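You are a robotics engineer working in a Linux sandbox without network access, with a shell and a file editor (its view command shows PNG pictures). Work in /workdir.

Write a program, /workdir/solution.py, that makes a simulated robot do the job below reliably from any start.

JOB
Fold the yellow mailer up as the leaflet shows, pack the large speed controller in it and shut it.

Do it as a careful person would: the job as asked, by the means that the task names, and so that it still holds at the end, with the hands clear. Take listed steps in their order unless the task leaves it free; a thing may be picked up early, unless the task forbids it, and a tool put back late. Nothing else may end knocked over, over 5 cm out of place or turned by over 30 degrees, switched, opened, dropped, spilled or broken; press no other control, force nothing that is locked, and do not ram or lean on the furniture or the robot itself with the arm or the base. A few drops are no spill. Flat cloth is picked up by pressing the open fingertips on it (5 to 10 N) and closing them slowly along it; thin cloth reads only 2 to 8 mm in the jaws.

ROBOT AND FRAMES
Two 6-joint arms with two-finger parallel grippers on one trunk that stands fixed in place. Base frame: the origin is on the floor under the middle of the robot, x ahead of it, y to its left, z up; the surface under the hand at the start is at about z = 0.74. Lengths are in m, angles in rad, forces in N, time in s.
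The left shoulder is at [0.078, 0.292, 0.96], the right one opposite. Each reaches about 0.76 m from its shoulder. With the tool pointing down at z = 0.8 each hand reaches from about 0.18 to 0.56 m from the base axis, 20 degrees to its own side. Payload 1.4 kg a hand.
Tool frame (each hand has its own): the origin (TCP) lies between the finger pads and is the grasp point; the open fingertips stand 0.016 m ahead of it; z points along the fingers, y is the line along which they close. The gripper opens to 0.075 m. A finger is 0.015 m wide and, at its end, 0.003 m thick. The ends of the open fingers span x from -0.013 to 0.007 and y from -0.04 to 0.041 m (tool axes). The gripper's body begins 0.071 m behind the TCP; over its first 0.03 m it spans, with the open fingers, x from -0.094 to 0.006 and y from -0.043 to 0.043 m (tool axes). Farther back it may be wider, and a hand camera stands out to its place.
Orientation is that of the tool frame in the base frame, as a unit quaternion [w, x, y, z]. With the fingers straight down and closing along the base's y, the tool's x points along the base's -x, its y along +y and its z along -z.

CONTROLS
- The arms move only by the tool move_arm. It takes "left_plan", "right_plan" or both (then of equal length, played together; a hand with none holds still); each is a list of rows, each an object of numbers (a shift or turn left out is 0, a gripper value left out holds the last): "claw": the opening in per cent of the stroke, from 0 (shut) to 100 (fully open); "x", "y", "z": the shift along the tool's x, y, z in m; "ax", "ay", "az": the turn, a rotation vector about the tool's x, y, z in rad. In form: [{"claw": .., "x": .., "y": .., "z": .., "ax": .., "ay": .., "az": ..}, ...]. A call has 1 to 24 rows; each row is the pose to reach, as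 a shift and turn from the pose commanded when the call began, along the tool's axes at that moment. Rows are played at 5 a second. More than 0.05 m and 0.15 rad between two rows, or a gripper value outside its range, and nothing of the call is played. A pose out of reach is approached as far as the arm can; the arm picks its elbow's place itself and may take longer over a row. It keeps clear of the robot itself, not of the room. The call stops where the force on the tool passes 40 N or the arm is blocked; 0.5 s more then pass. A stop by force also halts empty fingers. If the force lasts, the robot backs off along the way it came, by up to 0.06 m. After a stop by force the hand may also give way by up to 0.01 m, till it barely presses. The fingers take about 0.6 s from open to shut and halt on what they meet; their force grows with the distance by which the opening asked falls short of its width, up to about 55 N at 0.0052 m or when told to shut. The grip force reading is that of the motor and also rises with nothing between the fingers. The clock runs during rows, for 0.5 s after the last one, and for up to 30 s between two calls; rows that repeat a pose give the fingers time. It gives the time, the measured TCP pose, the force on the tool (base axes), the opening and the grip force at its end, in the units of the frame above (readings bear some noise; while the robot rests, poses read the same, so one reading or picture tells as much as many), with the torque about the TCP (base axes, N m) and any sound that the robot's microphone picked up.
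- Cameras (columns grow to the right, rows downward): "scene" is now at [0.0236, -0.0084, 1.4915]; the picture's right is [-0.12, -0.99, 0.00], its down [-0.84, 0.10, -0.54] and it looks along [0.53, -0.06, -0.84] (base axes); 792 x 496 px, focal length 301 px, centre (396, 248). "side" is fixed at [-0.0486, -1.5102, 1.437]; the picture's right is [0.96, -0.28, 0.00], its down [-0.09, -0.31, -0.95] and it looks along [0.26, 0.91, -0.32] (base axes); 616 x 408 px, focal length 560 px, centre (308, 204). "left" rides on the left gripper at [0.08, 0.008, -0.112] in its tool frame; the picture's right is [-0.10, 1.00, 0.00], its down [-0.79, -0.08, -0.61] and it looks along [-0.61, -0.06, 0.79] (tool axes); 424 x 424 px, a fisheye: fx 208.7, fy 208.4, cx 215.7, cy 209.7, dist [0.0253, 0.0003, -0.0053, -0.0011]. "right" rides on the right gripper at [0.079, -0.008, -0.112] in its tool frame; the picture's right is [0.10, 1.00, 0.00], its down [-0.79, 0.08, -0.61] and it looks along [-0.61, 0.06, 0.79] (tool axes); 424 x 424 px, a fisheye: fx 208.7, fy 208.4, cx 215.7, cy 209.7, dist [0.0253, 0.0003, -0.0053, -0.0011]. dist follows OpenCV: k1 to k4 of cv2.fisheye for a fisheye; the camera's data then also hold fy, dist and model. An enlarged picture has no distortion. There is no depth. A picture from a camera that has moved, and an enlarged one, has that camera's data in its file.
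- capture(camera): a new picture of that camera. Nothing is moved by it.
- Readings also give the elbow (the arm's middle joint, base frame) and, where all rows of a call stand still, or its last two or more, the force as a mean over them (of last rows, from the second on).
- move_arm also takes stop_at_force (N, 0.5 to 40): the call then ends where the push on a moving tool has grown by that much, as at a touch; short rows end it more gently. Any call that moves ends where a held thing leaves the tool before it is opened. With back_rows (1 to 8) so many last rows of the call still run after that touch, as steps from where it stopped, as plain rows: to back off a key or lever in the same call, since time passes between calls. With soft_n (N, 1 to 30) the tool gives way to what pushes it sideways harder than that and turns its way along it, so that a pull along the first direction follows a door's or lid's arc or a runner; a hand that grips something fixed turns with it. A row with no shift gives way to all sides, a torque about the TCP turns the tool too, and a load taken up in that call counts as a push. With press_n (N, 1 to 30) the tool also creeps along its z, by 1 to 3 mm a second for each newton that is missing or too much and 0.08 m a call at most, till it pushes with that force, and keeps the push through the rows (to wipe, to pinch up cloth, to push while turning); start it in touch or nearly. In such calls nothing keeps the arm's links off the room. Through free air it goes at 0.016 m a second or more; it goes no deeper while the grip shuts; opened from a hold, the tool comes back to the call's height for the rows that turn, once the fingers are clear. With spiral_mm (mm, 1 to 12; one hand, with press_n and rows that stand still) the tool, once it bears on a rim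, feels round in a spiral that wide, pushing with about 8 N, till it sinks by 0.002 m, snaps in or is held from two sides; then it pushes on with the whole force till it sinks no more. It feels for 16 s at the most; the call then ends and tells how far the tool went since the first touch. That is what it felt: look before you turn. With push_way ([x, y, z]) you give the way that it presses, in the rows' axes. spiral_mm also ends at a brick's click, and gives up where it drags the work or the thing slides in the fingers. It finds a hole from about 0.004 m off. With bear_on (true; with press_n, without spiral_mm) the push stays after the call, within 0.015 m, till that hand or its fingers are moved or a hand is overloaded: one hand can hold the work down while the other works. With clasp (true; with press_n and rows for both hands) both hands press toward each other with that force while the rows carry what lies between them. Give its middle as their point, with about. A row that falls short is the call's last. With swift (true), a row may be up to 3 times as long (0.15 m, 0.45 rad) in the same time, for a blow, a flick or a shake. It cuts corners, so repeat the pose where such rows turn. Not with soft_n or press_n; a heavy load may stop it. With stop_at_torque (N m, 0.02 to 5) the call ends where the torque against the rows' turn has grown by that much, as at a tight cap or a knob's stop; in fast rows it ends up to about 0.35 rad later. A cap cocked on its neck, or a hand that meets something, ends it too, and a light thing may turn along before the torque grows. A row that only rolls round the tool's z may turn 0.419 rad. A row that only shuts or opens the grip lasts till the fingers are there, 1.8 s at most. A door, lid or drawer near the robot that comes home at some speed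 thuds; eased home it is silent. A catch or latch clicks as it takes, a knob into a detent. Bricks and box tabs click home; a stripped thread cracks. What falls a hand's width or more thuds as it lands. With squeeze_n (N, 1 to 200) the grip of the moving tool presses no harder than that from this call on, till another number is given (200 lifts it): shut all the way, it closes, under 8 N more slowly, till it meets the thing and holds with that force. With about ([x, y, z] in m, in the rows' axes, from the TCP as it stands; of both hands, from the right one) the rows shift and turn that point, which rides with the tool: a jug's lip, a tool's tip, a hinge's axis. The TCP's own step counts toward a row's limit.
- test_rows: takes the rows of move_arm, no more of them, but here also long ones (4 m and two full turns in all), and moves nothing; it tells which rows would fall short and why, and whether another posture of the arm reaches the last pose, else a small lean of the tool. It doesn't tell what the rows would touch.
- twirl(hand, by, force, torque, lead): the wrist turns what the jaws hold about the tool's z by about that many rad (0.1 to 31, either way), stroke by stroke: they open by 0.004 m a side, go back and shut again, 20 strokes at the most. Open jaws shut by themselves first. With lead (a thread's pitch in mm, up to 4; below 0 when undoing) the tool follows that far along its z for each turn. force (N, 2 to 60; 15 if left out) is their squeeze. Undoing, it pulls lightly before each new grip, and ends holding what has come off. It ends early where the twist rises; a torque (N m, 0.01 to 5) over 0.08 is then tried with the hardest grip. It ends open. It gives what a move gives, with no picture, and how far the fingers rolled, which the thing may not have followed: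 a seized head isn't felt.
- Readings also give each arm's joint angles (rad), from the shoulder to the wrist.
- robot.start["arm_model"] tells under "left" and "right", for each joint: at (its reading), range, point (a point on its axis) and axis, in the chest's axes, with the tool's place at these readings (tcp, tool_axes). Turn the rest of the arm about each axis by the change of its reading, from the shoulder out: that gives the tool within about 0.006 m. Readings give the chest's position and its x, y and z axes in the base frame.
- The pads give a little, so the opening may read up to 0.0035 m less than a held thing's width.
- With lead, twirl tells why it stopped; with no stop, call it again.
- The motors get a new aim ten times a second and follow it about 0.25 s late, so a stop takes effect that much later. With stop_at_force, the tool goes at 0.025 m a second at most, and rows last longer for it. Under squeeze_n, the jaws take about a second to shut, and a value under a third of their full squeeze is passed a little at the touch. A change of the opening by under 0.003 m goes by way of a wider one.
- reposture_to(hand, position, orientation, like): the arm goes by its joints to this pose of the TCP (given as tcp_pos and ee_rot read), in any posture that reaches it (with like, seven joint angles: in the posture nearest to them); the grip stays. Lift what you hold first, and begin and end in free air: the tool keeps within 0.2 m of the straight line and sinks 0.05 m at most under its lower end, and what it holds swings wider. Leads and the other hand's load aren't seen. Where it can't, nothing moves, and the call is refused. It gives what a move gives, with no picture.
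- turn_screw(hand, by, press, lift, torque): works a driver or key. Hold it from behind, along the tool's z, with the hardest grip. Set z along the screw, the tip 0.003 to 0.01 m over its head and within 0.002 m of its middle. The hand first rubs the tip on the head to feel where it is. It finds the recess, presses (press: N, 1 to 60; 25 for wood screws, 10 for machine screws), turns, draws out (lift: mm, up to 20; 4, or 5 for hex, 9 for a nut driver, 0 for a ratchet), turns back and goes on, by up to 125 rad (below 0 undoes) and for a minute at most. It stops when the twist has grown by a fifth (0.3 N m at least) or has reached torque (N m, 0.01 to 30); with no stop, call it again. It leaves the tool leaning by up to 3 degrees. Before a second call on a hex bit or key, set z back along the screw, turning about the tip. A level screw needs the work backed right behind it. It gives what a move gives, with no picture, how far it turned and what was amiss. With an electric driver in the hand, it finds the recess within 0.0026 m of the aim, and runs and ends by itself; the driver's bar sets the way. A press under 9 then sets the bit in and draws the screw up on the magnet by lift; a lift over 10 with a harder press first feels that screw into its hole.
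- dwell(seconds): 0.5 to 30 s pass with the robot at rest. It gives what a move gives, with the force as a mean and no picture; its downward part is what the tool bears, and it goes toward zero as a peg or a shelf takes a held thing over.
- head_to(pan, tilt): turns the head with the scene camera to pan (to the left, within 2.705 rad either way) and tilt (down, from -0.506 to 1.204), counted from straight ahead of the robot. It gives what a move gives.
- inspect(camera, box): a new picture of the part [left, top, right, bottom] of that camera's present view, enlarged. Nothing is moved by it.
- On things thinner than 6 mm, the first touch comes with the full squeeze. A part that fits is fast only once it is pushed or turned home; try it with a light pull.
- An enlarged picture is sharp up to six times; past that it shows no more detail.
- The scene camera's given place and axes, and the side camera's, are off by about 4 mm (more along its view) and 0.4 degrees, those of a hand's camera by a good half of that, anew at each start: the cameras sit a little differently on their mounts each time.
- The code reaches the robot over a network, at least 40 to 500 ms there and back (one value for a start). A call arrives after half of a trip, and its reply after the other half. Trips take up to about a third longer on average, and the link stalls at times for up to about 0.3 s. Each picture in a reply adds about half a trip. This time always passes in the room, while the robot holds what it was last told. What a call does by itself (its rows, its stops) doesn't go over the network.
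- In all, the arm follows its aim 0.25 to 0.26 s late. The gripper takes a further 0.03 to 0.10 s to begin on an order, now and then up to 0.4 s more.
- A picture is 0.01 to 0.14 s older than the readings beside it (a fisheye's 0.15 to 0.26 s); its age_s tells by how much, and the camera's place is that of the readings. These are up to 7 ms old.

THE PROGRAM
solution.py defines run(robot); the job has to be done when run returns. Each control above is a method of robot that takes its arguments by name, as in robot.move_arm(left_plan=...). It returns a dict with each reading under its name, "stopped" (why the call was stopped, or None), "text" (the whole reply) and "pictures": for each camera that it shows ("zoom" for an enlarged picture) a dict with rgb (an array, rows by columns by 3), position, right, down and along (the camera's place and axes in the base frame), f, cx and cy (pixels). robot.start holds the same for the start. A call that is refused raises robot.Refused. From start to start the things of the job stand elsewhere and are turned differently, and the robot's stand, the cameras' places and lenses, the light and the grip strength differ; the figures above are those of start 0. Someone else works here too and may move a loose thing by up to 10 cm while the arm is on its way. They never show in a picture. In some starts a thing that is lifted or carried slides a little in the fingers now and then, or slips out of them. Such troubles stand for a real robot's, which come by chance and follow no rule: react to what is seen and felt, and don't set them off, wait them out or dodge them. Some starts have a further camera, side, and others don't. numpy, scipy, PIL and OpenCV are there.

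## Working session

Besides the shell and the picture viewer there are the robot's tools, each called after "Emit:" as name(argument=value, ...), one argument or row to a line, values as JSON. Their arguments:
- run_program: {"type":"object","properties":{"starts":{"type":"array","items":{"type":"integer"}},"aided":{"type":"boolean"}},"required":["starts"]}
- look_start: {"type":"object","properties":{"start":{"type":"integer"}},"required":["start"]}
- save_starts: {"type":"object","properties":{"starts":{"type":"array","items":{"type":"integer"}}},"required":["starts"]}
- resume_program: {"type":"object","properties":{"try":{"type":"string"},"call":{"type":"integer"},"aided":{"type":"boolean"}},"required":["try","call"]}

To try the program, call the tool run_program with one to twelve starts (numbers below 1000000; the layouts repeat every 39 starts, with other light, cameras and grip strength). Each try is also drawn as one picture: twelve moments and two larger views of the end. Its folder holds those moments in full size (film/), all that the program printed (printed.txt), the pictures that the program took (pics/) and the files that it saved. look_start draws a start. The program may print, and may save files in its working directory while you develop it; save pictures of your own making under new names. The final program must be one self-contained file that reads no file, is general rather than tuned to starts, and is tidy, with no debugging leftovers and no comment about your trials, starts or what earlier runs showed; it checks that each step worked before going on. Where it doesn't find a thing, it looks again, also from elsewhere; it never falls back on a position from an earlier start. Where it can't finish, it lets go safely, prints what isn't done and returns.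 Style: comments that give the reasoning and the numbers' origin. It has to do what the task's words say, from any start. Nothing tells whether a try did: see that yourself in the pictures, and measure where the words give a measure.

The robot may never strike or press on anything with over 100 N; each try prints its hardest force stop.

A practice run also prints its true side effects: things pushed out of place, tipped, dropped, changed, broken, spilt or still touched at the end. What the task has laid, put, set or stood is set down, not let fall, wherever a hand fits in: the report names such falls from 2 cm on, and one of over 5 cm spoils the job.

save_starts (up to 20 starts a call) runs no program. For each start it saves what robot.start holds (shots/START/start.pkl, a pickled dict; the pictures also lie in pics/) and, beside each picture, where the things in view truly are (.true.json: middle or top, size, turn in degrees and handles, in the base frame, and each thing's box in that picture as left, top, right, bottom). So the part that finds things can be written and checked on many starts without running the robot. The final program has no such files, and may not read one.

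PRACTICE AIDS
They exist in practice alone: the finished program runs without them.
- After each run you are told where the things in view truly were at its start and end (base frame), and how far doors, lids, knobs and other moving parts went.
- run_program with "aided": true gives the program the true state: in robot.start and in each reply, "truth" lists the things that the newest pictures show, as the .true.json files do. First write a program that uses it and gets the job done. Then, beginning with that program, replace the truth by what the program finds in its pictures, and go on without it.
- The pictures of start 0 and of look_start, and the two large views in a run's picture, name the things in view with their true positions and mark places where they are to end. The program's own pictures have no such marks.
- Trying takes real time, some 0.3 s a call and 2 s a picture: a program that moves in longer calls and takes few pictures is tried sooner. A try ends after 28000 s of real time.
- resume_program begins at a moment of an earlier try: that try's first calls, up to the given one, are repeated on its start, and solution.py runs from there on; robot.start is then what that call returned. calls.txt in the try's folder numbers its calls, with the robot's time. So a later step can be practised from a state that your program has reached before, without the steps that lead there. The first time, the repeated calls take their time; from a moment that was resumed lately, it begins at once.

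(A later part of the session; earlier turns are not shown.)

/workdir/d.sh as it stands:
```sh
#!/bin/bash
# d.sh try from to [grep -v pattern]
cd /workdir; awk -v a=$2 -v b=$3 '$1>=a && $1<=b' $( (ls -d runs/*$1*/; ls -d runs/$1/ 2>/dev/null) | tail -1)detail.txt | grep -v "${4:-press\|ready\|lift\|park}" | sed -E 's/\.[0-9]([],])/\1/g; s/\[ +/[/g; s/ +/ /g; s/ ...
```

Emit:
resume_program(
  try="123_start2133",
  call=415,
  aided=true,
)

```text
start 2133: the program ran to its end; ended at 997 s after 24 calls; force stops 0; side effects: none; picture: runs/128_start2133/film.png
truly, at the start (base frame, m): yellow mailer middle [0.368, 0.196, 0.741], turned -56.0 degrees; large speed controller middle [0.555, 0.081, 0.758], turned 168.0 degrees; yellow mailer inside top [0.371, 0.198, 0.743], turned -56.0 degrees; yellow mailer left outer wall middle [0.307, 0.287, 0.741], turned to -0.0 degrees (shut 90.0, open 0.0); yellow mailer left wall top middle [0.29, 0.312, 0.741], turned to -0.0 degrees (shut 90.0, open 0.0); yellow mailer left front ear middle [0.247, 0.238, 0.741], turned to -0.0 degrees (shut 90.0, open 0.0); yellow mailer left inner wall middle [0.274, 0.336, 0.741], turned to -0.0 degrees (shut 90.0, open 0.0); yellow mailer left back ear middle [0.375, 0.323, 0.741], turned to 0.0 degrees (shut 90.0, open 0.0); yellow mailer right front ear middle [0.36, 0.068, 0.741], turned to -0.0 degrees (shut 90.0, open 0.0); yellow mailer front wall middle [0.303, 0.153, 0.741], turned to 0.0 degrees (shut 90.0, open 0.0); yellow mailer back wall middle [0.433, 0.239, 0.741], turned to -0.0 degrees (shut 90.0, open 0.0); red plug middle [0.312, -0.201, 0.746], turned 0.0 degrees; yellow mailer left lid wing middle [0.447, 0.357, 0.741], turned to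 0.0 degrees (shut 90.0, open 0.0); yellow mailer right wall top middle [0.445, 0.079, 0.741], turned to -0.0 degrees (shut 90.0, open 0.0); yellow mailer right outer wall middle [0.429, 0.104, 0.741], turned to -0.0 degrees (shut 90.0, open 0.0); orange plug middle [0.367, -0.199, 0.746], turned 0.0 degrees
truly, at the end (base frame, m): yellow mailer middle [0.398, 0.093, 0.741], turned -87.0 degrees; large speed controller middle [0.407, 0.095, 0.761], turned -177.0 degrees; yellow mailer inside top [0.402, 0.093, 0.743], turned -87.0 degrees; orange plug middle [0.367, -0.199, 0.746], turned 0.0 degrees; blue plug middle [0.422, -0.199, 0.746], turned 0.0 degrees; red plug middle [0.312, -0.201, 0.746], turned 0.0 degrees; yellow mailer right wall top middle [0.402, 0.013, 0.795], turned to 86.2 degrees (shut 90.0, open 0.0); yellow mailer left wall top middle [0.394, 0.173, 0.795], turned to 85.3 degrees (shut 90.0, open 0.0); yellow mailer left lid wing middle [0.434, 0.166, 0.846], turned to 93.9 degrees (shut 90.0, open 0.0); yellow mailer right lid wing middle [0.442, 0.024, 0.846], turned to 93.3 degrees (shut 90.0, open 0.0); yellow mailer right outer wall middle [0.402, 0.01, 0.768], turned to 89.4 degrees (shut 90.0, open 0.0); yellow mailer right front ear middle [0.373, 0.012, 0.766], turned to 89.4 degrees (shut 90.0, open 0.0); yellow mailer left outer wall middle [0.394, 0.177, 0.768], turned to 89.5 degrees (shut 90.0, open 0.0); yellow mailer right inner wall middle [0.402, 0.017, 0.769], turned to 93.0 degrees (shut 90.0, open 0.0); yellow mailer left inner wall middle [0.394, 0.17, 0.769], turned to 93.9 degrees (shut 90.0, open 0.0); yellow mailer right back ear middle [0.434, 0.015, 0.768], turned to 89.4 degrees (shut 90.0, open 0.0)
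truly, parts that move: yellow mailer left outer wall turns from 90 (shut) to 0 (open) degrees: -0 at the start, -0 to 89.5 on the way, 89.5 at the end; yellow mailer left wall top turns from 90 (shut) to 0 (open) degrees: -0 at the start, -0 to 85.3 on the way, 85.3 at the end; yellow mailer left front ear turns from 90 (shut) to 0 (open) degrees: -0 at the start, -0 to -0 on the way, -0 at the end; yellow mailer left inner wall turns from 90 (shut) to 0 (open) degrees: -0 at the start, -0 to 93.9 on the way, 93.9 at the end; yellow mailer left back ear turns from 90 (shut) to 0 (open) degrees: 0 at the start, 0 to 0 on the way, 0 at the end; yellow mailer right front ear turns from 90 (shut) to 0 (open) degrees: -0 at the start, -0 to 89.4 on the way, 89.4 at the end; yellow mailer front wall turns from 90 (shut) to 0 (open) degrees: 0 at the start, 0 to 90.4 on the way, 90.4 at the end; yellow mailer back wall turns from 90 (shut) to 0 (open) degrees: -0 at the start, -0 to 85.2 on the way, 85.2 at the end
```

```bash
cd /workdir && cat runs/128_start2133/log.txt | cut -c1-200; ./d.sh 128_start2133 415 460 xxx; python3 -c "
import glob,cv2,numpy as np
cv2.imwrite('view/m.jpg',np.hstack([cv2.imread(f) for f in sorted(glob.glob('runs/128_start2133/snap_*.jpg'))]))"
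```

```text
416 ctl 0.572 -0.101 9 ([0.569, -0.098, 0.758], -169.0, 0)
416 >> pack the speed controller
437 see t996 0.401 0.090 -87.3 F=89 B=87 lO=89 lT=88 lI=94 lfe=85 lbe=88 lw=95 rO=89 rT=86 rI=93 rfe=85 rbe=86 rw=94 ERR[-0.  1.] -0.3 t0 
438 ctl 0.415 0.093 6 ([0.407, 0.095, 0.761], -177.0, 0)
DONE
417 pick_controller289 lag[-1 2 1] L[-230,-22,119]f[0,2,0] R[198,154,92]f[3,-6,0]w75 m[-3,-3,1] B=85 flap=1.3 lI=94 lO=90 lT=85 lid=1.5 lw=94 rI=93 rO=89 rT=86 rbe=89 rw=
419 pick_controller298 lag[0 -3 -4] R[202,148,62]f[0,0,2]w75 m[-3,-3,1] 
420 pick_controller299 lag[1 -1 0] R[202,151,65]f[0,-1,-2]w75 m[-3,-3,1] 
421 pick_controller300 lag[2 -1 0] R[203,150,25]f[0,-1,2]w75 m[-3,-3,1] 
423 pick_controller307 lag[2 -4 -6] R[204,147,38]f[0,-1,-3]w41 g32 m[-3,-3,1] 
425 step864 lag[3 -4 -5] R[2,-7,79]f[5,-4,-1]w41 g32 m[-3,-3,1] F=90
426 step865 lag[3 -4 -6] R[3,-7,78]f[-7,3,-2]w41 g33 m[-3,-3,1] 
427 step865 lag[-1 1 0] R[-0,-3,84]f[-1,1,-2]w41 g33 m[-3,-3,1] 
429 snap over R[-0,-3,84]f[-1,1,-2]w41 g33 m[-3,-3,1] rfe=89
430 set_controller_down311 lag[-2 -1 5] R[-2,-5,27]f[-1,0,7]w41 g32 m[-3,-3,1] 
431 set_controller_down312 lag[-4 -2 15] R[-4,-5,27]f[-1,1,10]w41 g33 m[-3,-3,1] 
432 set_controller_down316 lag[-3 0 15] R[-3,-4,27]f[0,-2,10]w41 g57 m[-3,-3,1] 
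434 set_controller_down318 lag[0 2 3] R[0,-2,81]f[1,1,-3]w59 m[-3,-3,1] 
435 step867 lag[-3 2 4] R[147,-67,104]f[-4,2,0]w60 m[-3,-3,1] 
436 ready108 lag[3 -5 -5] R[233,-35,114]f[-1,-1,-2] m[-3,-3,1] 
439 snap packed m[-3,-3,1] 
```

View /workdir/view/m.jpg

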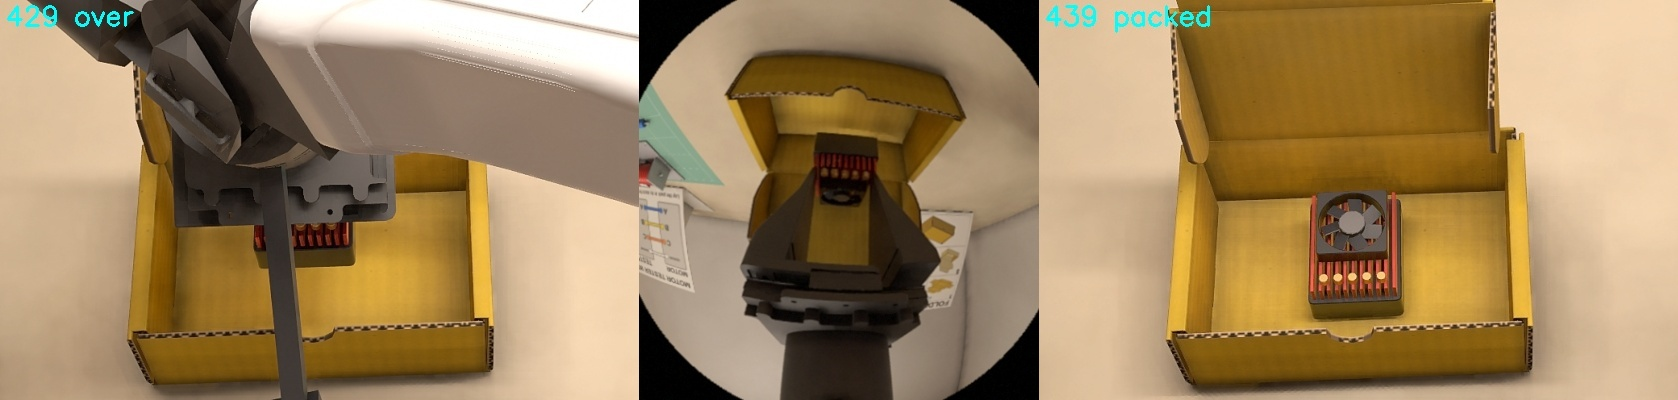

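```bash
cd /workdir && cat src/*.py > solution.py && python3 -m py_compile solution.py && cp -r src old/src_129 && awk 'length>100' solution.py | wc -l; for s in $(seq 2887 42 3349); do ls -d runs/*_start$s 2>/dev/null; done
```

```text
0
```

Emit:
run_program(
  starts=[2887,2929,2971,3013,3055,3097,3139,3181,3223,3265,3307,3349],
)

```text
start 2887: the program ran to its end; ended at 1305 s after 494 calls; force stops 0; side effects: none; picture: runs/129_start2887/film.png
truly, at the start (base frame, m): yellow mailer middle [0.332, 0.153, 0.741], turned -103.0 degrees; large speed controller middle [0.402, -0.118, 0.758], turned -2.0 degrees; yellow mailer inside top [0.336, 0.152, 0.743], turned -103.0 degrees; red lead middle [0.265, -0.415, 0.743]; orange lead middle [0.32, -0.415, 0.743]; blue lead middle [0.375, -0.415, 0.743]; red plug middle [0.262, -0.301, 0.746], turned 0.0 degrees; orange plug middle [0.317, -0.299, 0.746], turned 0.0 degrees; red plug middle [0.262, -0.529, 0.746], turned 180.0 degrees; orange plug middle [0.317, -0.531, 0.746], turned 180.0 degrees; yellow mailer left outer wall middle [0.356, 0.26, 0.741], turned to -0.0 degrees (shut 90.0, open 0.0); yellow mailer left wall top middle [0.363, 0.289, 0.741], turned to -0.0 degrees (shut 90.0, open 0.0); yellow mailer left front ear middle [0.28, 0.269, 0.741], turned to -0.0 degrees (shut 90.0, open 0.0); blue plug middle [0.372, -0.299, 0.746], turned 0.0 degrees; yellow mailer left inner wall middle [0.37, 0.317, 0.741], turned to -0.0 degrees (shut 90.0, open 0.0); blue plug middle [0.372, -0.531, 0.746], turned 180.0 degrees
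truly, at the end (base frame, m): yellow mailer middle [0.397, 0.076, 0.741], turned -83.0 degrees; large speed controller middle [0.404, 0.076, 0.761], turned 7.0 degrees; yellow mailer inside top [0.401, 0.077, 0.743], turned -83.0 degrees; red lead middle [0.265, -0.415, 0.743]; orange lead middle [0.32, -0.415, 0.743]; red plug middle [0.262, -0.301, 0.746], turned 0.0 degrees; orange plug middle [0.317, -0.299, 0.746], turned 0.0 degrees; blue lead middle [0.375, -0.415, 0.743]; blue plug middle [0.372, -0.299, 0.746], turned 0.0 degrees; red plug middle [0.262, -0.529, 0.746], turned 180.0 degrees; orange plug middle [0.317, -0.531, 0.746], turned 180.0 degrees; blue plug middle [0.372, -0.531, 0.746], turned 180.0 degrees; yellow mailer left wall top middle [0.387, 0.156, 0.795], turned to 85.6 degrees (shut 90.0, open 0.0); yellow mailer left front ear middle [0.357, 0.152, 0.767], turned to 89.4 degrees (shut 90.0, open 0.0); yellow mailer left outer wall middle [0.386, 0.159, 0.768], turned to 89.5 degrees (shut 90.0, open 0.0); yellow mailer left inner wall middle [0.387, 0.152, 0.769], turned to 93.6 degrees (shut 90.0, open 0.0)
truly, parts that move: yellow mailer left outer wall turns from 90 (shut) to 0 (open) degrees: -0 at the start, -1.3 to 90.5 on the way, 89.5 at the end; yellow mailer left wall top turns from 90 (shut) to 0 (open) degrees: -0 at the start, -2.9 to 98.7 on the way, 85.6 at the end; yellow mailer left front ear turns from 90 (shut) to 0 (open) degrees: -0 at the start, -27.9 to 150.7 on the way, 89.4 at the end; yellow mailer left inner wall turns from 90 (shut) to 0 (open) degrees: -0 at the start, -0.1 to 106.6 on the way, 93.6 at the end; yellow mailer back wall turns from 90 (shut) to 0 (open) degrees: -0 at the start, -0 to 148.3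 on the way, 91.4 at the end; yellow mailer lid turns from 90 (shut) to 0 (open) degrees: -0 at the start, -3 to 91.2 on the way, 91.1 at the end; yellow mailer left back ear turns from 90 (shut) to 0 (open) degrees: 0 at the start, -27.8 to 153.9 on the way, 89.4 at the end; yellow mailer right back ear turns from 90 (shut) to 0 (open) degrees: 0 at the start, -27.8 to 153 on the way, 89.4 at the end
The mailer is folded, the speed controller is in it and the lid is shut.

start 2929: the program ran to its end; ended at 1432 s after 548 calls; force stops 0; side effects: none; picture: runs/129_start2929/film.png
truly, at the start (base frame, m): yellow mailer middle [0.276, -0.072, 0.741], turned -86.0 degrees; large speed controller middle [0.52, -0.165, 0.758], turned 128.0 degrees; yellow mailer inside top [0.28, -0.071, 0.743], turned -86.0 degrees; yellow mailer left outer wall middle [0.268, 0.038, 0.741], turned to -0.0 degrees (shut 90.0, open 0.0); yellow mailer left wall top middle [0.266, 0.068, 0.741], turned to -0.0 degrees (shut 90.0, open 0.0); yellow mailer left back ear middle [0.345, 0.036, 0.741], turned to 0.0 degrees (shut 90.0, open 0.0); yellow mailer right inner wall middle [0.287, -0.24, 0.741], turned to 0.0 degrees (shut 90.0, open 0.0); yellow mailer left front ear middle [0.192, 0.025, 0.741], turned to -0.0 degrees (shut 90.0, open 0.0); yellow mailer left inner wall middle [0.264, 0.097, 0.741], turned to -0.0 degrees (shut 90.0, open 0.0); yellow mailer right wall top middle [0.285, -0.211, 0.741], turned to -0.0 degrees (shut 90.0, open 0.0); yellow mailer right back ear middle [0.359, -0.168, 0.741], turned to 0.0 degrees (shut 90.0, open 0.0); yellow mailer back wall middle [0.354, -0.066, 0.741], turned to -0.0 degrees (shut 90.0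, open 0.0); blue plug middle [0.372, -0.399, 0.746], turned 0.0 degrees; yellow mailer front wall middle [0.198, -0.077, 0.741], turned to 0.0 degrees (shut 90.0, open 0.0); yellow mailer right outer wall middle [0.283, -0.181, 0.741], turned to -0.0 degrees (shut 90.0, open 0.0); orange plug middle [0.317, -0.399, 0.746], turned 0.0 degrees
truly, at the end (base frame, m): yellow mailer middle [0.398, 0.073, 0.741], turned -81.0 degrees; large speed controller middle [0.404, 0.07, 0.761], turned 99.0 degrees; yellow mailer inside top [0.402, 0.073, 0.743], turned -81.0 degrees; red plug middle [0.262, -0.401, 0.746], turned 0.0 degrees; orange plug middle [0.317, -0.399, 0.746], turned 0.0 degrees; blue plug middle [0.372, -0.399, 0.746], turned 0.0 degrees; red lead middle [0.265, -0.515, 0.743]; orange lead middle [0.32, -0.515, 0.743]; blue lead middle [0.375, -0.515, 0.743]; yellow mailer left wall top middle [0.385, 0.152, 0.795], turned to 85.5 degrees (shut 90.0, open 0.0); yellow mailer left front ear middle [0.356, 0.147, 0.767], turned to 89.4 degrees (shut 90.0, open 0.0); yellow mailer left outer wall middle [0.384, 0.155, 0.768], turned to 89.5 degrees (shut 90.0, open 0.0); yellow mailer left inner wall middle [0.385, 0.148, 0.769], turned to 93.7 degrees (shut 90.0, open 0.0); yellow mailer left lid wing middle [0.387, 0.142, 0.773], turned to 95.4 degrees (shut 90.0, open 0.0); yellow mailer left back ear middle [0.413, 0.156, 0.766], turned to 89.4 degrees (shut 90.0, open 0.0); red plug middle [0.262, -0.629, 0.746], turned 180.0 degrees
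truly, parts that move: yellow mailer left outer wall turns from 90 (shut) to 0 (open) degrees: -0 at the start, -1.5 to 90.5 on the way, 89.5 at the end; yellow mailer left wall top turns from 90 (shut) to 0 (open) degrees: -0 at the start, -3 to 99.4 on the way, 85.5 at the end; yellow mailer left back ear turns from 90 (shut) to 0 (open) degrees: 0 at the start, -52.2 to 155.2 on the way, 89.4 at the end; yellow mailer right inner wall turns from 90 (shut) to 0 (open) degrees: 0 at the start, -0.3 to 109.2 on the way, 94.1 at the end; yellow mailer left front ear turns from 90 (shut) to 0 (open) degrees: -0 at the start, -25.6 to 151.9 on the way, 89.4 at the end; yellow mailer left inner wall turns from 90 (shut) to 0 (open) degrees: -0 at the start, -0 to 108.4 on the way, 93.7 at the end; yellow mailer right wall top turns from 90 (shut) to 0 (open) degrees: -0 at the start, -3.9 to 98.4 on the way, 85.1 at the end; yellow mailer right back ear turns from 90 (shut) to 0 (open) degrees: 0 at the start, -52.2 to 154.3 on the way, 89.4 at the end
The mailer is folded, the speed controller is in it and the lid is shut.

start 2971: the program ran to its end; ended at 1257 s after 525 calls; force stops 1, the hardest at 40 N; side effects: none; picture: runs/129_start2971/film.png
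truly, at the start (base frame, m): yellow mailer middle [0.386, 0.234, 0.741], turned 4.0 degrees; large speed controller middle [0.467, -0.082, 0.758], turned -104.0 degrees; yellow mailer inside top [0.385, 0.238, 0.743], turned 4.0 degrees; blue plug middle [0.372, -0.431, 0.746], turned -180.0 degrees; yellow mailer left lid wing middle [0.285, 0.383, 0.741], turned to 0.0 degrees (shut 90.0, open 0.0); yellow mailer left back ear middle [0.279, 0.304, 0.741], turned to 0.0 degrees (shut 90.0, open 0.0); orange plug middle [0.317, -0.431, 0.746], turned -180.0 degrees; yellow mailer back wall middle [0.38, 0.312, 0.741], turned to -0.0 degrees (shut 90.0, open 0.0); yellow mailer lid middle [0.376, 0.388, 0.741], turned to -0.0 degrees (shut 90.0, open 0.0); blue lead middle [0.375, -0.315, 0.743]; orange lead middle [0.32, -0.315, 0.743]; yellow mailer left outer wall middle [0.276, 0.227, 0.741], turned to -0.0 degrees (shut 90.0, open 0.0); red plug middle [0.262, -0.429, 0.746], turned -180.0 degrees; yellow mailer tuck flap middle [0.371, 0.46, 0.741], turned to -0.0 degrees (shut 90.0, open 0.0); yellow mailer left wall top middle [0.246, 0.225, 0.741], turned to -0.0 degrees (shut 90.0, open 0.0); yellow mailer left inner wall middle [0.217, 0.223, 0.741], turned to -0.0 degrees (shut 90.0, open 0.0)
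truly, at the end (base frame, m): yellow mailer middle [0.402, 0.093, 0.741], turned -84.0 degrees; large speed controller middle [0.407, 0.09, 0.761], turned -172.0 degrees; yellow mailer inside top [0.406, 0.094, 0.743], turned -84.0 degrees; red plug middle [0.262, -0.429, 0.746], turned -180.0 degrees; orange plug middle [0.317, -0.431, 0.746], turned -180.0 degrees; red lead middle [0.265, -0.315, 0.743]; orange lead middle [0.32, -0.315, 0.743]; blue plug middle [0.372, -0.431, 0.746], turned -180.0 degrees; blue lead middle [0.375, -0.315, 0.743]; red plug middle [0.262, -0.201, 0.746], turned 0.0 degrees; orange plug middle [0.317, -0.198, 0.746], turned 0.0 degrees; yellow mailer left wall top middle [0.393, 0.173, 0.795], turned to 85.5 degrees (shut 90.0, open 0.0); blue plug middle [0.372, -0.198, 0.746], turned 0.0 degrees; yellow mailer left front ear middle [0.364, 0.17, 0.767], turned to 89.4 degrees (shut 90.0, open 0.0); yellow mailer left outer wall middle [0.393, 0.177, 0.768], turned to 89.5 degrees (shut 90.0, open 0.0); yellow mailer left inner wall middle [0.393, 0.169, 0.769], turned to 93.7 degrees (shut 90.0, open 0.0)
truly, parts that move: yellow mailer left lid wing turns from 90 (shut) to 0 (open) degrees: 0 at the start, 0 to 166.3 on the way, 94.9 at the end; yellow mailer left back ear turns from 90 (shut) to 0 (open) degrees: 0 at the start, -26.7 to 152.3 on the way, 89.4 at the end; yellow mailer back wall turns from 90 (shut) to 0 (open) degrees: -0 at the start, -0 to 147.6 on the way, 91.4 at the end; yellow mailer lid turns from 90 (shut) to 0 (open) degrees: -0 at the start, -4.8 to 91.2 on the way, 91.2 at the end; yellow mailer left outer wall turns from 90 (shut) to 0 (open) degrees: -0 at the start, -1.5 to 90.6 on the way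, 89.5 at the end; yellow mailer tuck flap turns from 90 (shut) to 0 (open) degrees: -0 at the start, -5.8 to 117.6 on the way, 88.4 at the end; yellow mailer left wall top turns from 90 (shut) to 0 (open) degrees: -0 at the start, -3.2 to 97.9 on the way, 85.5 at the end; yellow mailer left inner wall turns from 90 (shut) to 0 (open) degrees: -0 at the start, -0.1 to 109.2 on the way, 93.7 at the end
The mailer is folded, the speed controller is in it and the lid is shut.

start 3013: the program ran to its end; ended at 1250 s after 503 calls; force stops 0; side effects: none; picture: runs/129_start3013/film.png
truly, at the start (base frame, m): yellow mailer middle [0.319, 0.156, 0.741], turned -25.0 degrees; large speed controller middle [0.307, -0.169, 0.758], turned -153.0 degrees; yellow mailer inside top [0.32, 0.159, 0.743], turned -25.0 degrees; yellow mailer lid middle [0.384, 0.295, 0.741], turned to -0.0 degrees (shut 90.0, open 0.0); yellow mailer back wall middle [0.352, 0.226, 0.741], turned to -0.0 degrees (shut 90.0, open 0.0); yellow mailer left lid wing middle [0.302, 0.335, 0.741], turned to 0.0 degrees (shut 90.0, open 0.0); yellow mailer left back ear middle [0.259, 0.268, 0.741], turned to 0.0 degrees (shut 90.0, open 0.0); yellow mailer tuck flap middle [0.415, 0.361, 0.741], turned to -0.0 degrees (shut 90.0, open 0.0); yellow mailer right lid wing middle [0.467, 0.257, 0.741], turned to 0.0 degrees (shut 90.0, open 0.0); yellow mailer right back ear middle [0.444, 0.181, 0.741], turned to 0.0 degrees (shut 90.0, open 0.0); yellow mailer front wall middle [0.286, 0.085, 0.741], turned to 0.0 degrees (shut 90.0, open 0.0); yellow mailer right front ear middle [0.379, 0.043, 0.741], turned to -0.0 degrees (shut 90.0, open 0.0); yellow mailer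 left outer wall middle [0.219, 0.202, 0.741], turned to -0.0 degrees (shut 90.0, open 0.0); yellow mailer left wall top middle [0.192, 0.215, 0.741], turned to -0.0 degrees (shut 90.0, open 0.0); yellow mailer right outer wall middle [0.418, 0.109, 0.741], turned to -0.0 degrees (shut 90.0, open 0.0); orange plug middle [0.267, -0.249, 0.746], turned 0.0 degrees
truly, at the end (base frame, m): yellow mailer middle [0.391, 0.065, 0.741], turned -83.0 degrees; large speed controller middle [0.396, 0.065, 0.761], turned -174.0 degrees; yellow mailer inside top [0.395, 0.065, 0.743], turned -83.0 degrees; orange lead middle [0.27, -0.365, 0.743]; blue lead middle [0.325, -0.365, 0.743]; red lead middle [0.215, -0.365, 0.743]; orange plug middle [0.267, -0.481, 0.746], turned 180.0 degrees; blue plug middle [0.322, -0.481, 0.746], turned 180.0 degrees; orange plug middle [0.267, -0.249, 0.746], turned 0.0 degrees; red plug middle [0.212, -0.479, 0.746], turned 180.0 degrees; blue plug middle [0.322, -0.249, 0.746], turned 0.0 degrees; red plug middle [0.212, -0.251, 0.746], turned 0.0 degrees; yellow mailer left wall top middle [0.382, 0.145, 0.795], turned to 85.6 degrees (shut 90.0, open 0.0); yellow mailer left front ear middle [0.352, 0.141, 0.767], turned to 89.4 degrees (shut 90.0, open 0.0); yellow mailer left outer wall middle [0.381, 0.148, 0.768], turned to 89.5 degrees (shut 90.0, open 0.0); yellow mailer left inner wall middle [0.382, 0.141, 0.769], turned to 93.6 degrees (shut 90.0, open 0.0)
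truly, parts that move: yellow mailer lid turns from 90 (shut) to 0 (open) degrees: -0 at the start, -5.2 to 91.2 on the way, 91.1 at the end; yellow mailer back wall turns from 90 (shut) to 0 (open) degrees: -0 at the start, -0 to 147.8 on the way, 91.4 at the end; yellow mailer left lid wing turns from 90 (shut) to 0 (open) degrees: 0 at the start, 0 to 167 on the way, 95.3 at the end; yellow mailer left back ear turns from 90 (shut) to 0 (open) degrees: 0 at the start, -27.2 to 155.7 on the way, 89.4 at the end; yellow mailer tuck flap turns from 90 (shut) to 0 (open) degrees: -0 at the start, -4.8 to 117.1 on the way, 88.4 at the end; yellow mailer right lid wing turns from 90 (shut) to 0 (open) degrees: 0 at the start, 0 to 167 on the way, 93.3 at the end; yellow mailer right back ear turns from 90 (shut) to 0 (open) degrees: 0 at the start, -27.2 to 154.3 on the way, 89.4 at the end; yellow mailer front wall turns from 90 (shut) to 0 (open) degrees: 0 at the start, 0 to 147.2 on the way, 89 at the end
The mailer is folded, the speed controller is in it and the lid is shut.

start 3055: the program ran to its end; ended at 1232 s after 521 calls; force stops 0; side effects: none; picture: runs/129_start3055/film.png
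truly, at the start (base frame, m): yellow mailer middle [0.304, -0.039, 0.741], turned -52.0 degrees; large speed controller middle [0.328, -0.232, 0.758], turned 101.0 degrees; yellow mailer inside top [0.307, -0.037, 0.743], turned -52.0 degrees; yellow mailer left outer wall middle [0.236, 0.047, 0.741], turned to -0.0 degrees (shut 90.0, open 0.0); yellow mailer right inner wall middle [0.409, -0.171, 0.741], turned to -0.0 degrees (shut 90.0, open 0.0); yellow mailer left back ear middle [0.301, 0.089, 0.741], turned to 0.0 degrees (shut 90.0, open 0.0); yellow mailer right front ear middle [0.308, -0.167, 0.741], turned to -0.0 degrees (shut 90.0, open 0.0); yellow mailer left wall top middle [0.217, 0.071, 0.741], turned to -0.0 degrees (shut 90.0, open 0.0); yellow mailer right wall top middle [0.391, -0.149, 0.741], turned to -0.0 degrees (shut 90.0, open 0.0); blue plug middle [0.322, -0.399, 0.746], turned 0.0 degrees; yellow mailer left inner wall middle [0.199, 0.093, 0.741], turned to -0.0 degrees (shut 90.0, open 0.0); yellow mailer back wall middle [0.365, 0.009, 0.741], turned to -0.0 degrees (shut 90.0, open 0.0); yellow mailer right outer wall middle [0.373, -0.125, 0.741], turned to -0.0 degrees (shut 90.0, open 0.0); yellow mailer left front ear middle [0.181, -0.007, 0.741], turned to -0.0 degrees (shut 90.0, open 0.0); orange plug middle [0.267, -0.399, 0.746], turned 0.0 degrees; yellow mailer left lid wing middle [0.369, 0.129, 0.741], turned to 0.0 degrees (shut 90.0, open 0.0)
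truly, at the end (base frame, m): yellow mailer middle [0.397, 0.065, 0.741], turned -83.0 degrees; large speed controller middle [0.402, 0.063, 0.761], turned 99.0 degrees; yellow mailer inside top [0.401, 0.066, 0.743], turned -83.0 degrees; orange plug middle [0.267, -0.399, 0.746], turned 0.0 degrees; blue plug middle [0.322, -0.399, 0.746], turned 0.0 degrees; red plug middle [0.212, -0.401, 0.746], turned 0.0 degrees; orange lead middle [0.27, -0.515, 0.743]; blue lead middle [0.325, -0.515, 0.743]; red lead middle [0.215, -0.515, 0.743]; yellow mailer left wall top middle [0.387, 0.145, 0.795], turned to 85.4 degrees (shut 90.0, open 0.0); yellow mailer left front ear middle [0.358, 0.141, 0.767], turned to 89.4 degrees (shut 90.0, open 0.0); yellow mailer left outer wall middle [0.387, 0.148, 0.768], turned to 89.5 degrees (shut 90.0, open 0.0); yellow mailer left inner wall middle [0.387, 0.141, 0.769], turned to 93.8 degrees (shut 90.0, open 0.0); yellow mailer left lid wing middle [0.389, 0.135, 0.773], turned to 94.7 degrees (shut 90.0, open 0.0); orange plug middle [0.267, -0.631, 0.746], turned 180.0 degrees; yellow mailer left back ear middle [0.415, 0.148, 0.766], turned to 89.4 degrees (shut 90.0, open 0.0)
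truly, parts that move: yellow mailer left outer wall turns from 90 (shut) to 0 (open) degrees: -0 at the start, -1.6 to 90.5 on the way, 89.5 at the end; yellow mailer right inner wall turns from 90 (shut) to 0 (open) degrees: -0 at the start, -0 to 108.3 on the way, 94.3 at the end; yellow mailer left back ear turns from 90 (shut) to 0 (open) degrees: 0 at the start, -20.7 to 153.7 on the way, 89.4 at the end; yellow mailer right front ear turns from 90 (shut) to 0 (open) degrees: -0 at the start, -23.7 to 147.8 on the way, 89.4 at the end; yellow mailer left wall top turns from 90 (shut) to 0 (open) degrees: -0 at the start, -3.1 to 98.2 on the way, 85.4 at the end; yellow mailer right wall top turns from 90 (shut) to 0 (open) degrees: -0 at the start, -3.6 to 95.8 on the way, 84.9 at the end; yellow mailer left inner wall turns from 90 (shut) to 0 (open) degrees: -0 at the start, -0 to 107.9 on the way, 93.8 at the end; yellow mailer back wall turns from 90 (shut) to 0 (open) degrees: -0 at the start, -0 to 145.3 on the way, 91.4 at the end
The mailer is folded, the speed controller is in it and the lid is shut.

start 3097: the program ran to its end; ended at 1232 s after 497 calls; force stops 0; side effects: none; picture: runs/129_start3097/film.png
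truly, at the start (base frame, m): yellow mailer middle [0.453, 0.213, 0.741], turned -103.0 degrees; large speed controller middle [0.568, -0.142, 0.758], turned -18.0 degrees; yellow mailer inside top [0.457, 0.212, 0.743], turned -103.0 degrees; red lead middle [0.365, -0.415, 0.743]; red plug middle [0.362, -0.301, 0.746], turned 0.0 degrees; orange lead middle [0.42, -0.415, 0.743]; red plug middle [0.362, -0.529, 0.746], turned -180.0 degrees; yellow mailer front wall middle [0.377, 0.23, 0.741], turned to 0.0 degrees (shut 90.0, open 0.0); yellow mailer left front ear middle [0.402, 0.33, 0.741], turned to -0.0 degrees (shut 90.0, open 0.0); orange plug middle [0.417, -0.298, 0.746], turned 0.0 degrees; orange plug middle [0.417, -0.531, 0.746], turned -180.0 degrees; blue lead middle [0.475, -0.415, 0.743]; blue plug middle [0.472, -0.298, 0.746], turned 0.0 degrees; yellow mailer left outer wall middle [0.478, 0.32, 0.741], turned to -0.0 degrees (shut 90.0, open 0.0); yellow mailer right front ear middle [0.355, 0.131, 0.741], turned to -0.0 degrees (shut 90.0, open 0.0); blue plug middle [0.472, -0.531, 0.746], turned -180.0 degrees
truly, at the end (base frame, m): yellow mailer middle [0.413, 0.065, 0.741], turned -82.0 degrees; large speed controller middle [0.428, 0.066, 0.761], turned 13.0 degrees; yellow mailer inside top [0.417, 0.066, 0.743], turned -82.0 degrees; red lead middle [0.365, -0.415, 0.743]; red plug middle [0.362, -0.301, 0.746], turned 0.0 degrees; orange lead middle [0.42, -0.415, 0.743]; orange plug middle [0.417, -0.298, 0.746], turned 0.0 degrees; red plug middle [0.362, -0.529, 0.746], turned -180.0 degrees; blue lead middle [0.475, -0.415, 0.743]; orange plug middle [0.417, -0.531, 0.746], turned -180.0 degrees; blue plug middle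 [0.472, -0.298, 0.746], turned 0.0 degrees; yellow mailer left wall top middle [0.401, 0.145, 0.795], turned to 85.3 degrees (shut 90.0, open 0.0); yellow mailer left front ear middle [0.372, 0.14, 0.767], turned to 89.4 degrees (shut 90.0, open 0.0); yellow mailer left outer wall middle [0.401, 0.148, 0.768], turned to 89.5 degrees (shut 90.0, open 0.0); yellow mailer left inner wall middle [0.402, 0.141, 0.769], turned to 93.9 degrees (shut 90.0, open 0.0); blue plug middle [0.472, -0.531, 0.746], turned -180.0 degrees
truly, parts that move: yellow mailer front wall turns from 90 (shut) to 0 (open) degrees: 0 at the start, 0 to 141.9 on the way, 89.1 at the end; yellow mailer left front ear turns from 90 (shut) to 0 (open) degrees: -0 at the start, -15.8 to 151.2 on the way, 89.4 at the end; yellow mailer left outer wall turns from 90 (shut) to 0 (open) degrees: -0 at the start, -1.2 to 90.5 on the way, 89.5 at the end; yellow mailer right front ear turns from 90 (shut) to 0 (open) degrees: -0 at the start, -15.8 to 151.6 on the way, 89.4 at the end; yellow mailer left wall top turns from 90 (shut) to 0 (open) degrees: -0 at the start, -2.8 to 99.1 on the way, 85.3 at the end; yellow mailer left inner wall turns from 90 (shut) to 0 (open) degrees: -0 at the start, -0 to 107.8 on the way, 93.9 at the end; yellow mailer back wall turns from 90 (shut) to 0 (open) degrees: -0 at the start, -0 to 147 on the way, 91.4 at the end; yellow mailer right outer wall turns from 90 (shut) to 0 (open) degrees: -0 at the start, -1.6 to 90.5 on the way, 89.5 at the end
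The mailer is folded, the speed controller is in it and the lid is shut.

start 3139: the program ran to its end; ended at 1276 s after 484 calls; force stops 0; side effects: none; picture: runs/129_start3139/film.png
truly, at the start (base frame, m): yellow mailer middle [0.351, 0.076, 0.741], turned -109.0 degrees; large speed controller middle [0.353, -0.222, 0.758], turned -41.0 degrees; yellow mailer inside top [0.354, 0.075, 0.743], turned -109.0 degrees; yellow mailer right inner wall middle [0.297, -0.084, 0.741], turned to -0.0 degrees (shut 90.0, open 0.0); yellow mailer right wall top middle [0.306, -0.057, 0.741], turned to -0.0 degrees (shut 90.0, open 0.0); yellow mailer right back ear middle [0.391, -0.045, 0.741], turned to 0.0 degrees (shut 90.0, open 0.0); yellow mailer right outer wall middle [0.316, -0.028, 0.741], turned to -0.0 degrees (shut 90.0, open 0.0); yellow mailer right lid wing middle [0.469, -0.06, 0.741], turned to 0.0 degrees (shut 90.0, open 0.0); yellow mailer front wall middle [0.277, 0.101, 0.741], turned to 0.0 degrees (shut 90.0, open 0.0); yellow mailer right front ear middle [0.245, 0.003, 0.741], turned to -0.0 degrees (shut 90.0, open 0.0); yellow mailer left front ear middle [0.311, 0.197, 0.741], turned to -0.0 degrees (shut 90.0, open 0.0); yellow mailer back wall middle [0.425, 0.051, 0.741], turned to -0.0 degrees (shut 90.0, open 0.0); yellow mailer left outer wall middle [0.386, 0.18, 0.741], turned to -0.0 degrees (shut 90.0, open 0.0); blue plug middle [0.372, -0.399, 0.746], turned 0.0 degrees; yellow mailer lid middle [0.497, 0.027, 0.741], turned to -0.0 degrees (shut 90.0, open 0.0); orange plug middle [0.317, -0.399, 0.746], turned 0.0 degrees
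truly, at the end (base frame, m): yellow mailer middle [0.406, 0.066, 0.741], turned -84.0 degrees; large speed controller middle [0.413, 0.062, 0.761], turned 7.0 degrees; yellow mailer inside top [0.41, 0.066, 0.743], turned -84.0 degrees; red plug middle [0.262, -0.401, 0.746], turned 0.0 degrees; orange plug middle [0.317, -0.399, 0.746], turned 0.0 degrees; blue plug middle [0.372, -0.399, 0.746], turned 0.0 degrees; red lead middle [0.265, -0.515, 0.743]; orange lead middle [0.32, -0.515, 0.743]; blue lead middle [0.375, -0.515, 0.743]; yellow mailer left wall top middle [0.398, 0.146, 0.795], turned to 85.5 degrees (shut 90.0, open 0.0); yellow mailer left front ear middle [0.369, 0.143, 0.767], turned to 89.4 degrees (shut 90.0, open 0.0); yellow mailer left outer wall middle [0.398, 0.149, 0.768], turned to 89.5 degrees (shut 90.0, open 0.0); yellow mailer left inner wall middle [0.399, 0.142, 0.769], turned to 93.7 degrees (shut 90.0, open 0.0); yellow mailer left lid wing middle [0.4, 0.136, 0.773], turned to 94.1 degrees (shut 90.0, open 0.0); red plug middle [0.262, -0.629, 0.746], turned 180.0 degrees; orange plug middle [0.317, -0.631, 0.746], turned 180.0 degrees
truly, parts that move: yellow mailer right inner wall turns from 90 (shut) to 0 (open) degrees: -0 at the start, -0 to 109.1 on the way, 93.8 at the end; yellow mailer right wall top turns from 90 (shut) to 0 (open) degrees: -0 at the start, -3.6 to 98.7 on the way, 85.4 at the end; yellow mailer right back ear turns from 90 (shut) to 0 (open) degrees: 0 at the start, -26.8 to 153.4 on the way, 89.4 at the end; yellow mailer right outer wall turns from 90 (shut) to 0 (open) degrees: -0 at the start, -1.5 to 90.5 on the way, 89.5 at the end; yellow mailer right lid wing turns from 90 (shut) to 0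 (open) degrees: 0 at the start, 0 to 165.5 on the way, 94.8 at the end; yellow mailer front wall turns from 90 (shut) to 0 (open) degrees: 0 at the start, 0 to 146.9 on the way, 89.1 at the end; yellow mailer right front ear turns from 90 (shut) to 0 (open) degrees: -0 at the start, -27.9 to 148.3 on the way, 89.4 at the end; yellow mailer left front ear turns from 90 (shut) to 0 (open) degrees: -0 at the start, -27.9 to 153.2 on the way, 89.4 at the end
The mailer is folded, the speed controller is in it and the lid is shut.

start 3181: the program ran to its end; ended at 1278 s after 491 calls; force stops 0; side effects: none; picture: runs/129_start3181/film.png
truly, at the start (base frame, m): yellow mailer middle [0.447, 0.235, 0.741], turned -83.0 degrees; large speed controller middle [0.507, -0.05, 0.758], turned 50.0 degrees; yellow mailer inside top [0.451, 0.236, 0.743], turned -83.0 degrees; red lead middle [0.315, -0.365, 0.743]; yellow mailer front wall middle [0.37, 0.225, 0.741], turned to 0.0 degrees (shut 90.0, open 0.0); orange lead middle [0.37, -0.365, 0.743]; red plug middle [0.312, -0.479, 0.746], turned 180.0 degrees; yellow mailer left front ear middle [0.358, 0.327, 0.741], turned to -0.0 degrees (shut 90.0, open 0.0); orange plug middle [0.367, -0.481, 0.746], turned 180.0 degrees; blue lead middle [0.425, -0.365, 0.743]; red plug middle [0.312, -0.251, 0.746], turned 0.0 degrees; yellow mailer right front ear middle [0.384, 0.124, 0.741], turned to -0.0 degrees (shut 90.0, open 0.0); blue plug middle [0.422, -0.481, 0.746], turned 180.0 degrees; orange plug middle [0.367, -0.249, 0.746], turned 0.0 degrees; yellow mailer left outer wall middle [0.433, 0.344, 0.741], turned to -0.0 degrees (shut 90.0, open 0.0); yellow mailer left wall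 top middle [0.43, 0.374, 0.741], turned to -0.0 degrees (shut 90.0, open 0.0)
truly, at the end (base frame, m): yellow mailer middle [0.403, 0.075, 0.741], turned -83.0 degrees; large speed controller middle [0.419, 0.07, 0.761], turned 8.0 degrees; yellow mailer inside top [0.407, 0.076, 0.743], turned -83.0 degrees; red lead middle [0.315, -0.365, 0.743]; orange lead middle [0.37, -0.365, 0.743]; red plug middle [0.312, -0.479, 0.746], turned 180.0 degrees; red plug middle [0.312, -0.251, 0.746], turned 0.0 degrees; orange plug middle [0.367, -0.481, 0.746], turned 180.0 degrees; blue lead middle [0.425, -0.365, 0.743]; orange plug middle [0.367, -0.249, 0.746], turned 0.0 degrees; blue plug middle [0.422, -0.481, 0.746], turned 180.0 degrees; blue plug middle [0.422, -0.249, 0.746], turned 0.0 degrees; yellow mailer left wall top middle [0.394, 0.155, 0.795], turned to 85.5 degrees (shut 90.0, open 0.0); yellow mailer left front ear middle [0.365, 0.152, 0.767], turned to 89.4 degrees (shut 90.0, open 0.0); yellow mailer left outer wall middle [0.394, 0.158, 0.768], turned to 89.5 degrees (shut 90.0, open 0.0); yellow mailer left inner wall middle [0.394, 0.151, 0.769], turned to 93.7 degrees (shut 90.0, open 0.0)
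truly, parts that move: yellow mailer front wall turns from 90 (shut) to 0 (open) degrees: 0 at the start, 0 to 145.2 on the way, 89 at the end; yellow mailer left front ear turns from 90 (shut) to 0 (open) degrees: -0 at the start, -24.7 to 148.3 on the way, 89.4 at the end; yellow mailer right front ear turns from 90 (shut) to 0 (open) degrees: -0 at the start, -24.7 to 151.8 on the way, 89.4 at the end; yellow mailer left outer wall turns from 90 (shut) to 0 (open) degrees: -0 at the start, -1.7 to 90.5 on the way, 89.5 at the end; yellow mailer left wall top turns from 90 (shut) to 0 (open) degrees: -0 at the start, -3.3 to 98.8 on the way, 85.5 at the end; yellow mailer left inner wall turns from 90 (shut) to 0 (open) degrees: -0 at the start, -0.1 to 108.8 on the way, 93.7 at the end; yellow mailer back wall turns from 90 (shut) to 0 (open) degrees: -0 at the start, -0 to 148.1 on the way, 91.4 at the end; yellow mailer right outer wall turns from 90 (shut) to 0 (open) degrees: -0 at the start, -1.8 to 90.6 on the way, 89.5 at the end
The mailer is folded, the speed controller is in it and the lid is shut.

start 3223: the program ran to its end; ended at 1143 s after 470 calls; force stops 0; side effects: none; picture: runs/129_start3223/film.png
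truly, at the start (base frame, m): yellow mailer middle [0.374, 0.222, 0.741], turned -115.0 degrees; large speed controller middle [0.449, -0.074, 0.758], turned 34.0 degrees; yellow mailer inside top [0.378, 0.22, 0.743], turned -115.0 degrees; red lead middle [0.315, -0.365, 0.743]; yellow mailer front wall middle [0.304, 0.254, 0.741], turned to 0.0 degrees (shut 90.0, open 0.0); orange lead middle [0.37, -0.365, 0.743]; red plug middle [0.312, -0.479, 0.746], turned -180.0 degrees; yellow mailer left front ear middle [0.348, 0.347, 0.741], turned to -0.0 degrees (shut 90.0, open 0.0); yellow mailer right front ear middle [0.262, 0.161, 0.741], turned to -0.0 degrees (shut 90.0, open 0.0); orange plug middle [0.367, -0.481, 0.746], turned -180.0 degrees; blue lead middle [0.425, -0.365, 0.743]; red plug middle [0.312, -0.251, 0.746], turned 0.0 degrees; orange plug middle [0.367, -0.248, 0.746], turned 0.0 degrees; yellow mailer left outer wall middle [0.421, 0.321, 0.741], turned to -0.0 degrees (shut 90.0, open 0.0); yellow mailer right outer wall middle [0.328, 0.122, 0.741], turned to -0.0 degrees (shut 90.0, open 0.0); blue plug middle [0.422, -0.481, 0.746], turned -180.0 degrees
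truly, at the end (base frame, m): yellow mailer middle [0.398, 0.061, 0.741], turned -83.0 degrees; large speed controller middle [0.411, 0.06, 0.761], turned 7.0 degrees; yellow mailer inside top [0.402, 0.062, 0.743], turned -83.0 degrees; red lead middle [0.315, -0.365, 0.743]; orange lead middle [0.37, -0.365, 0.743]; red plug middle [0.312, -0.479, 0.746], turned -180.0 degrees; red plug middle [0.312, -0.251, 0.746], turned 0.0 degrees; orange plug middle [0.367, -0.481, 0.746], turned -180.0 degrees; blue lead middle [0.425, -0.365, 0.743]; orange plug middle [0.367, -0.248, 0.746], turned 0.0 degrees; blue plug middle [0.422, -0.481, 0.746], turned -180.0 degrees; blue plug middle [0.422, -0.248, 0.746], turned 0.0 degrees; yellow mailer left wall top middle [0.388, 0.141, 0.795], turned to 85.5 degrees (shut 90.0, open 0.0); yellow mailer left front ear middle [0.359, 0.137, 0.767], turned to 89.4 degrees (shut 90.0, open 0.0); yellow mailer left outer wall middle [0.388, 0.144, 0.768], turned to 89.5 degrees (shut 90.0, open 0.0); yellow mailer left inner wall middle [0.388, 0.137, 0.769], turned to 93.7 degrees (shut 90.0, open 0.0)
truly, parts that move: yellow mailer front wall turns from 90 (shut) to 0 (open) degrees: 0 at the start, 0 to 148.8 on the way, 89.1 at the end; yellow mailer left front ear turns from 90 (shut) to 0 (open) degrees: -0 at the start, -36.5 to 154.4 on the way, 89.4 at the end; yellow mailer right front ear turns from 90 (shut) to 0 (open) degrees: -0 at the start, -36.5 to 151.3 on the way, 89.4 at the end; yellow mailer left outer wall turns from 90 (shut) to 0 (open) degrees: -0 at the start, -1.5 to 90.5 on the way, 89.5 at the end; yellow mailer right outer wall turns from 90 (shut) to 0 (open) degrees: -0 at the start, -1.4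 to 90.5 on the way, 89.5 at the end; yellow mailer left wall top turns from 90 (shut) to 0 (open) degrees: -0 at the start, -3.3 to 98.5 on the way, 85.5 at the end; yellow mailer left inner wall turns from 90 (shut) to 0 (open) degrees: -0 at the start, -0.1 to 108.9 on the way, 93.7 at the end; yellow mailer back wall turns from 90 (shut) to 0 (open) degrees: -0 at the start, -0 to 147.3 on the way, 91.4 at the end
The mailer is folded, the speed controller is in it and the lid is shut.

start 3265: the program ran to its end; ended at 1172 s after 463 calls; force stops 0; side effects: none; picture: runs/129_start3265/film.png
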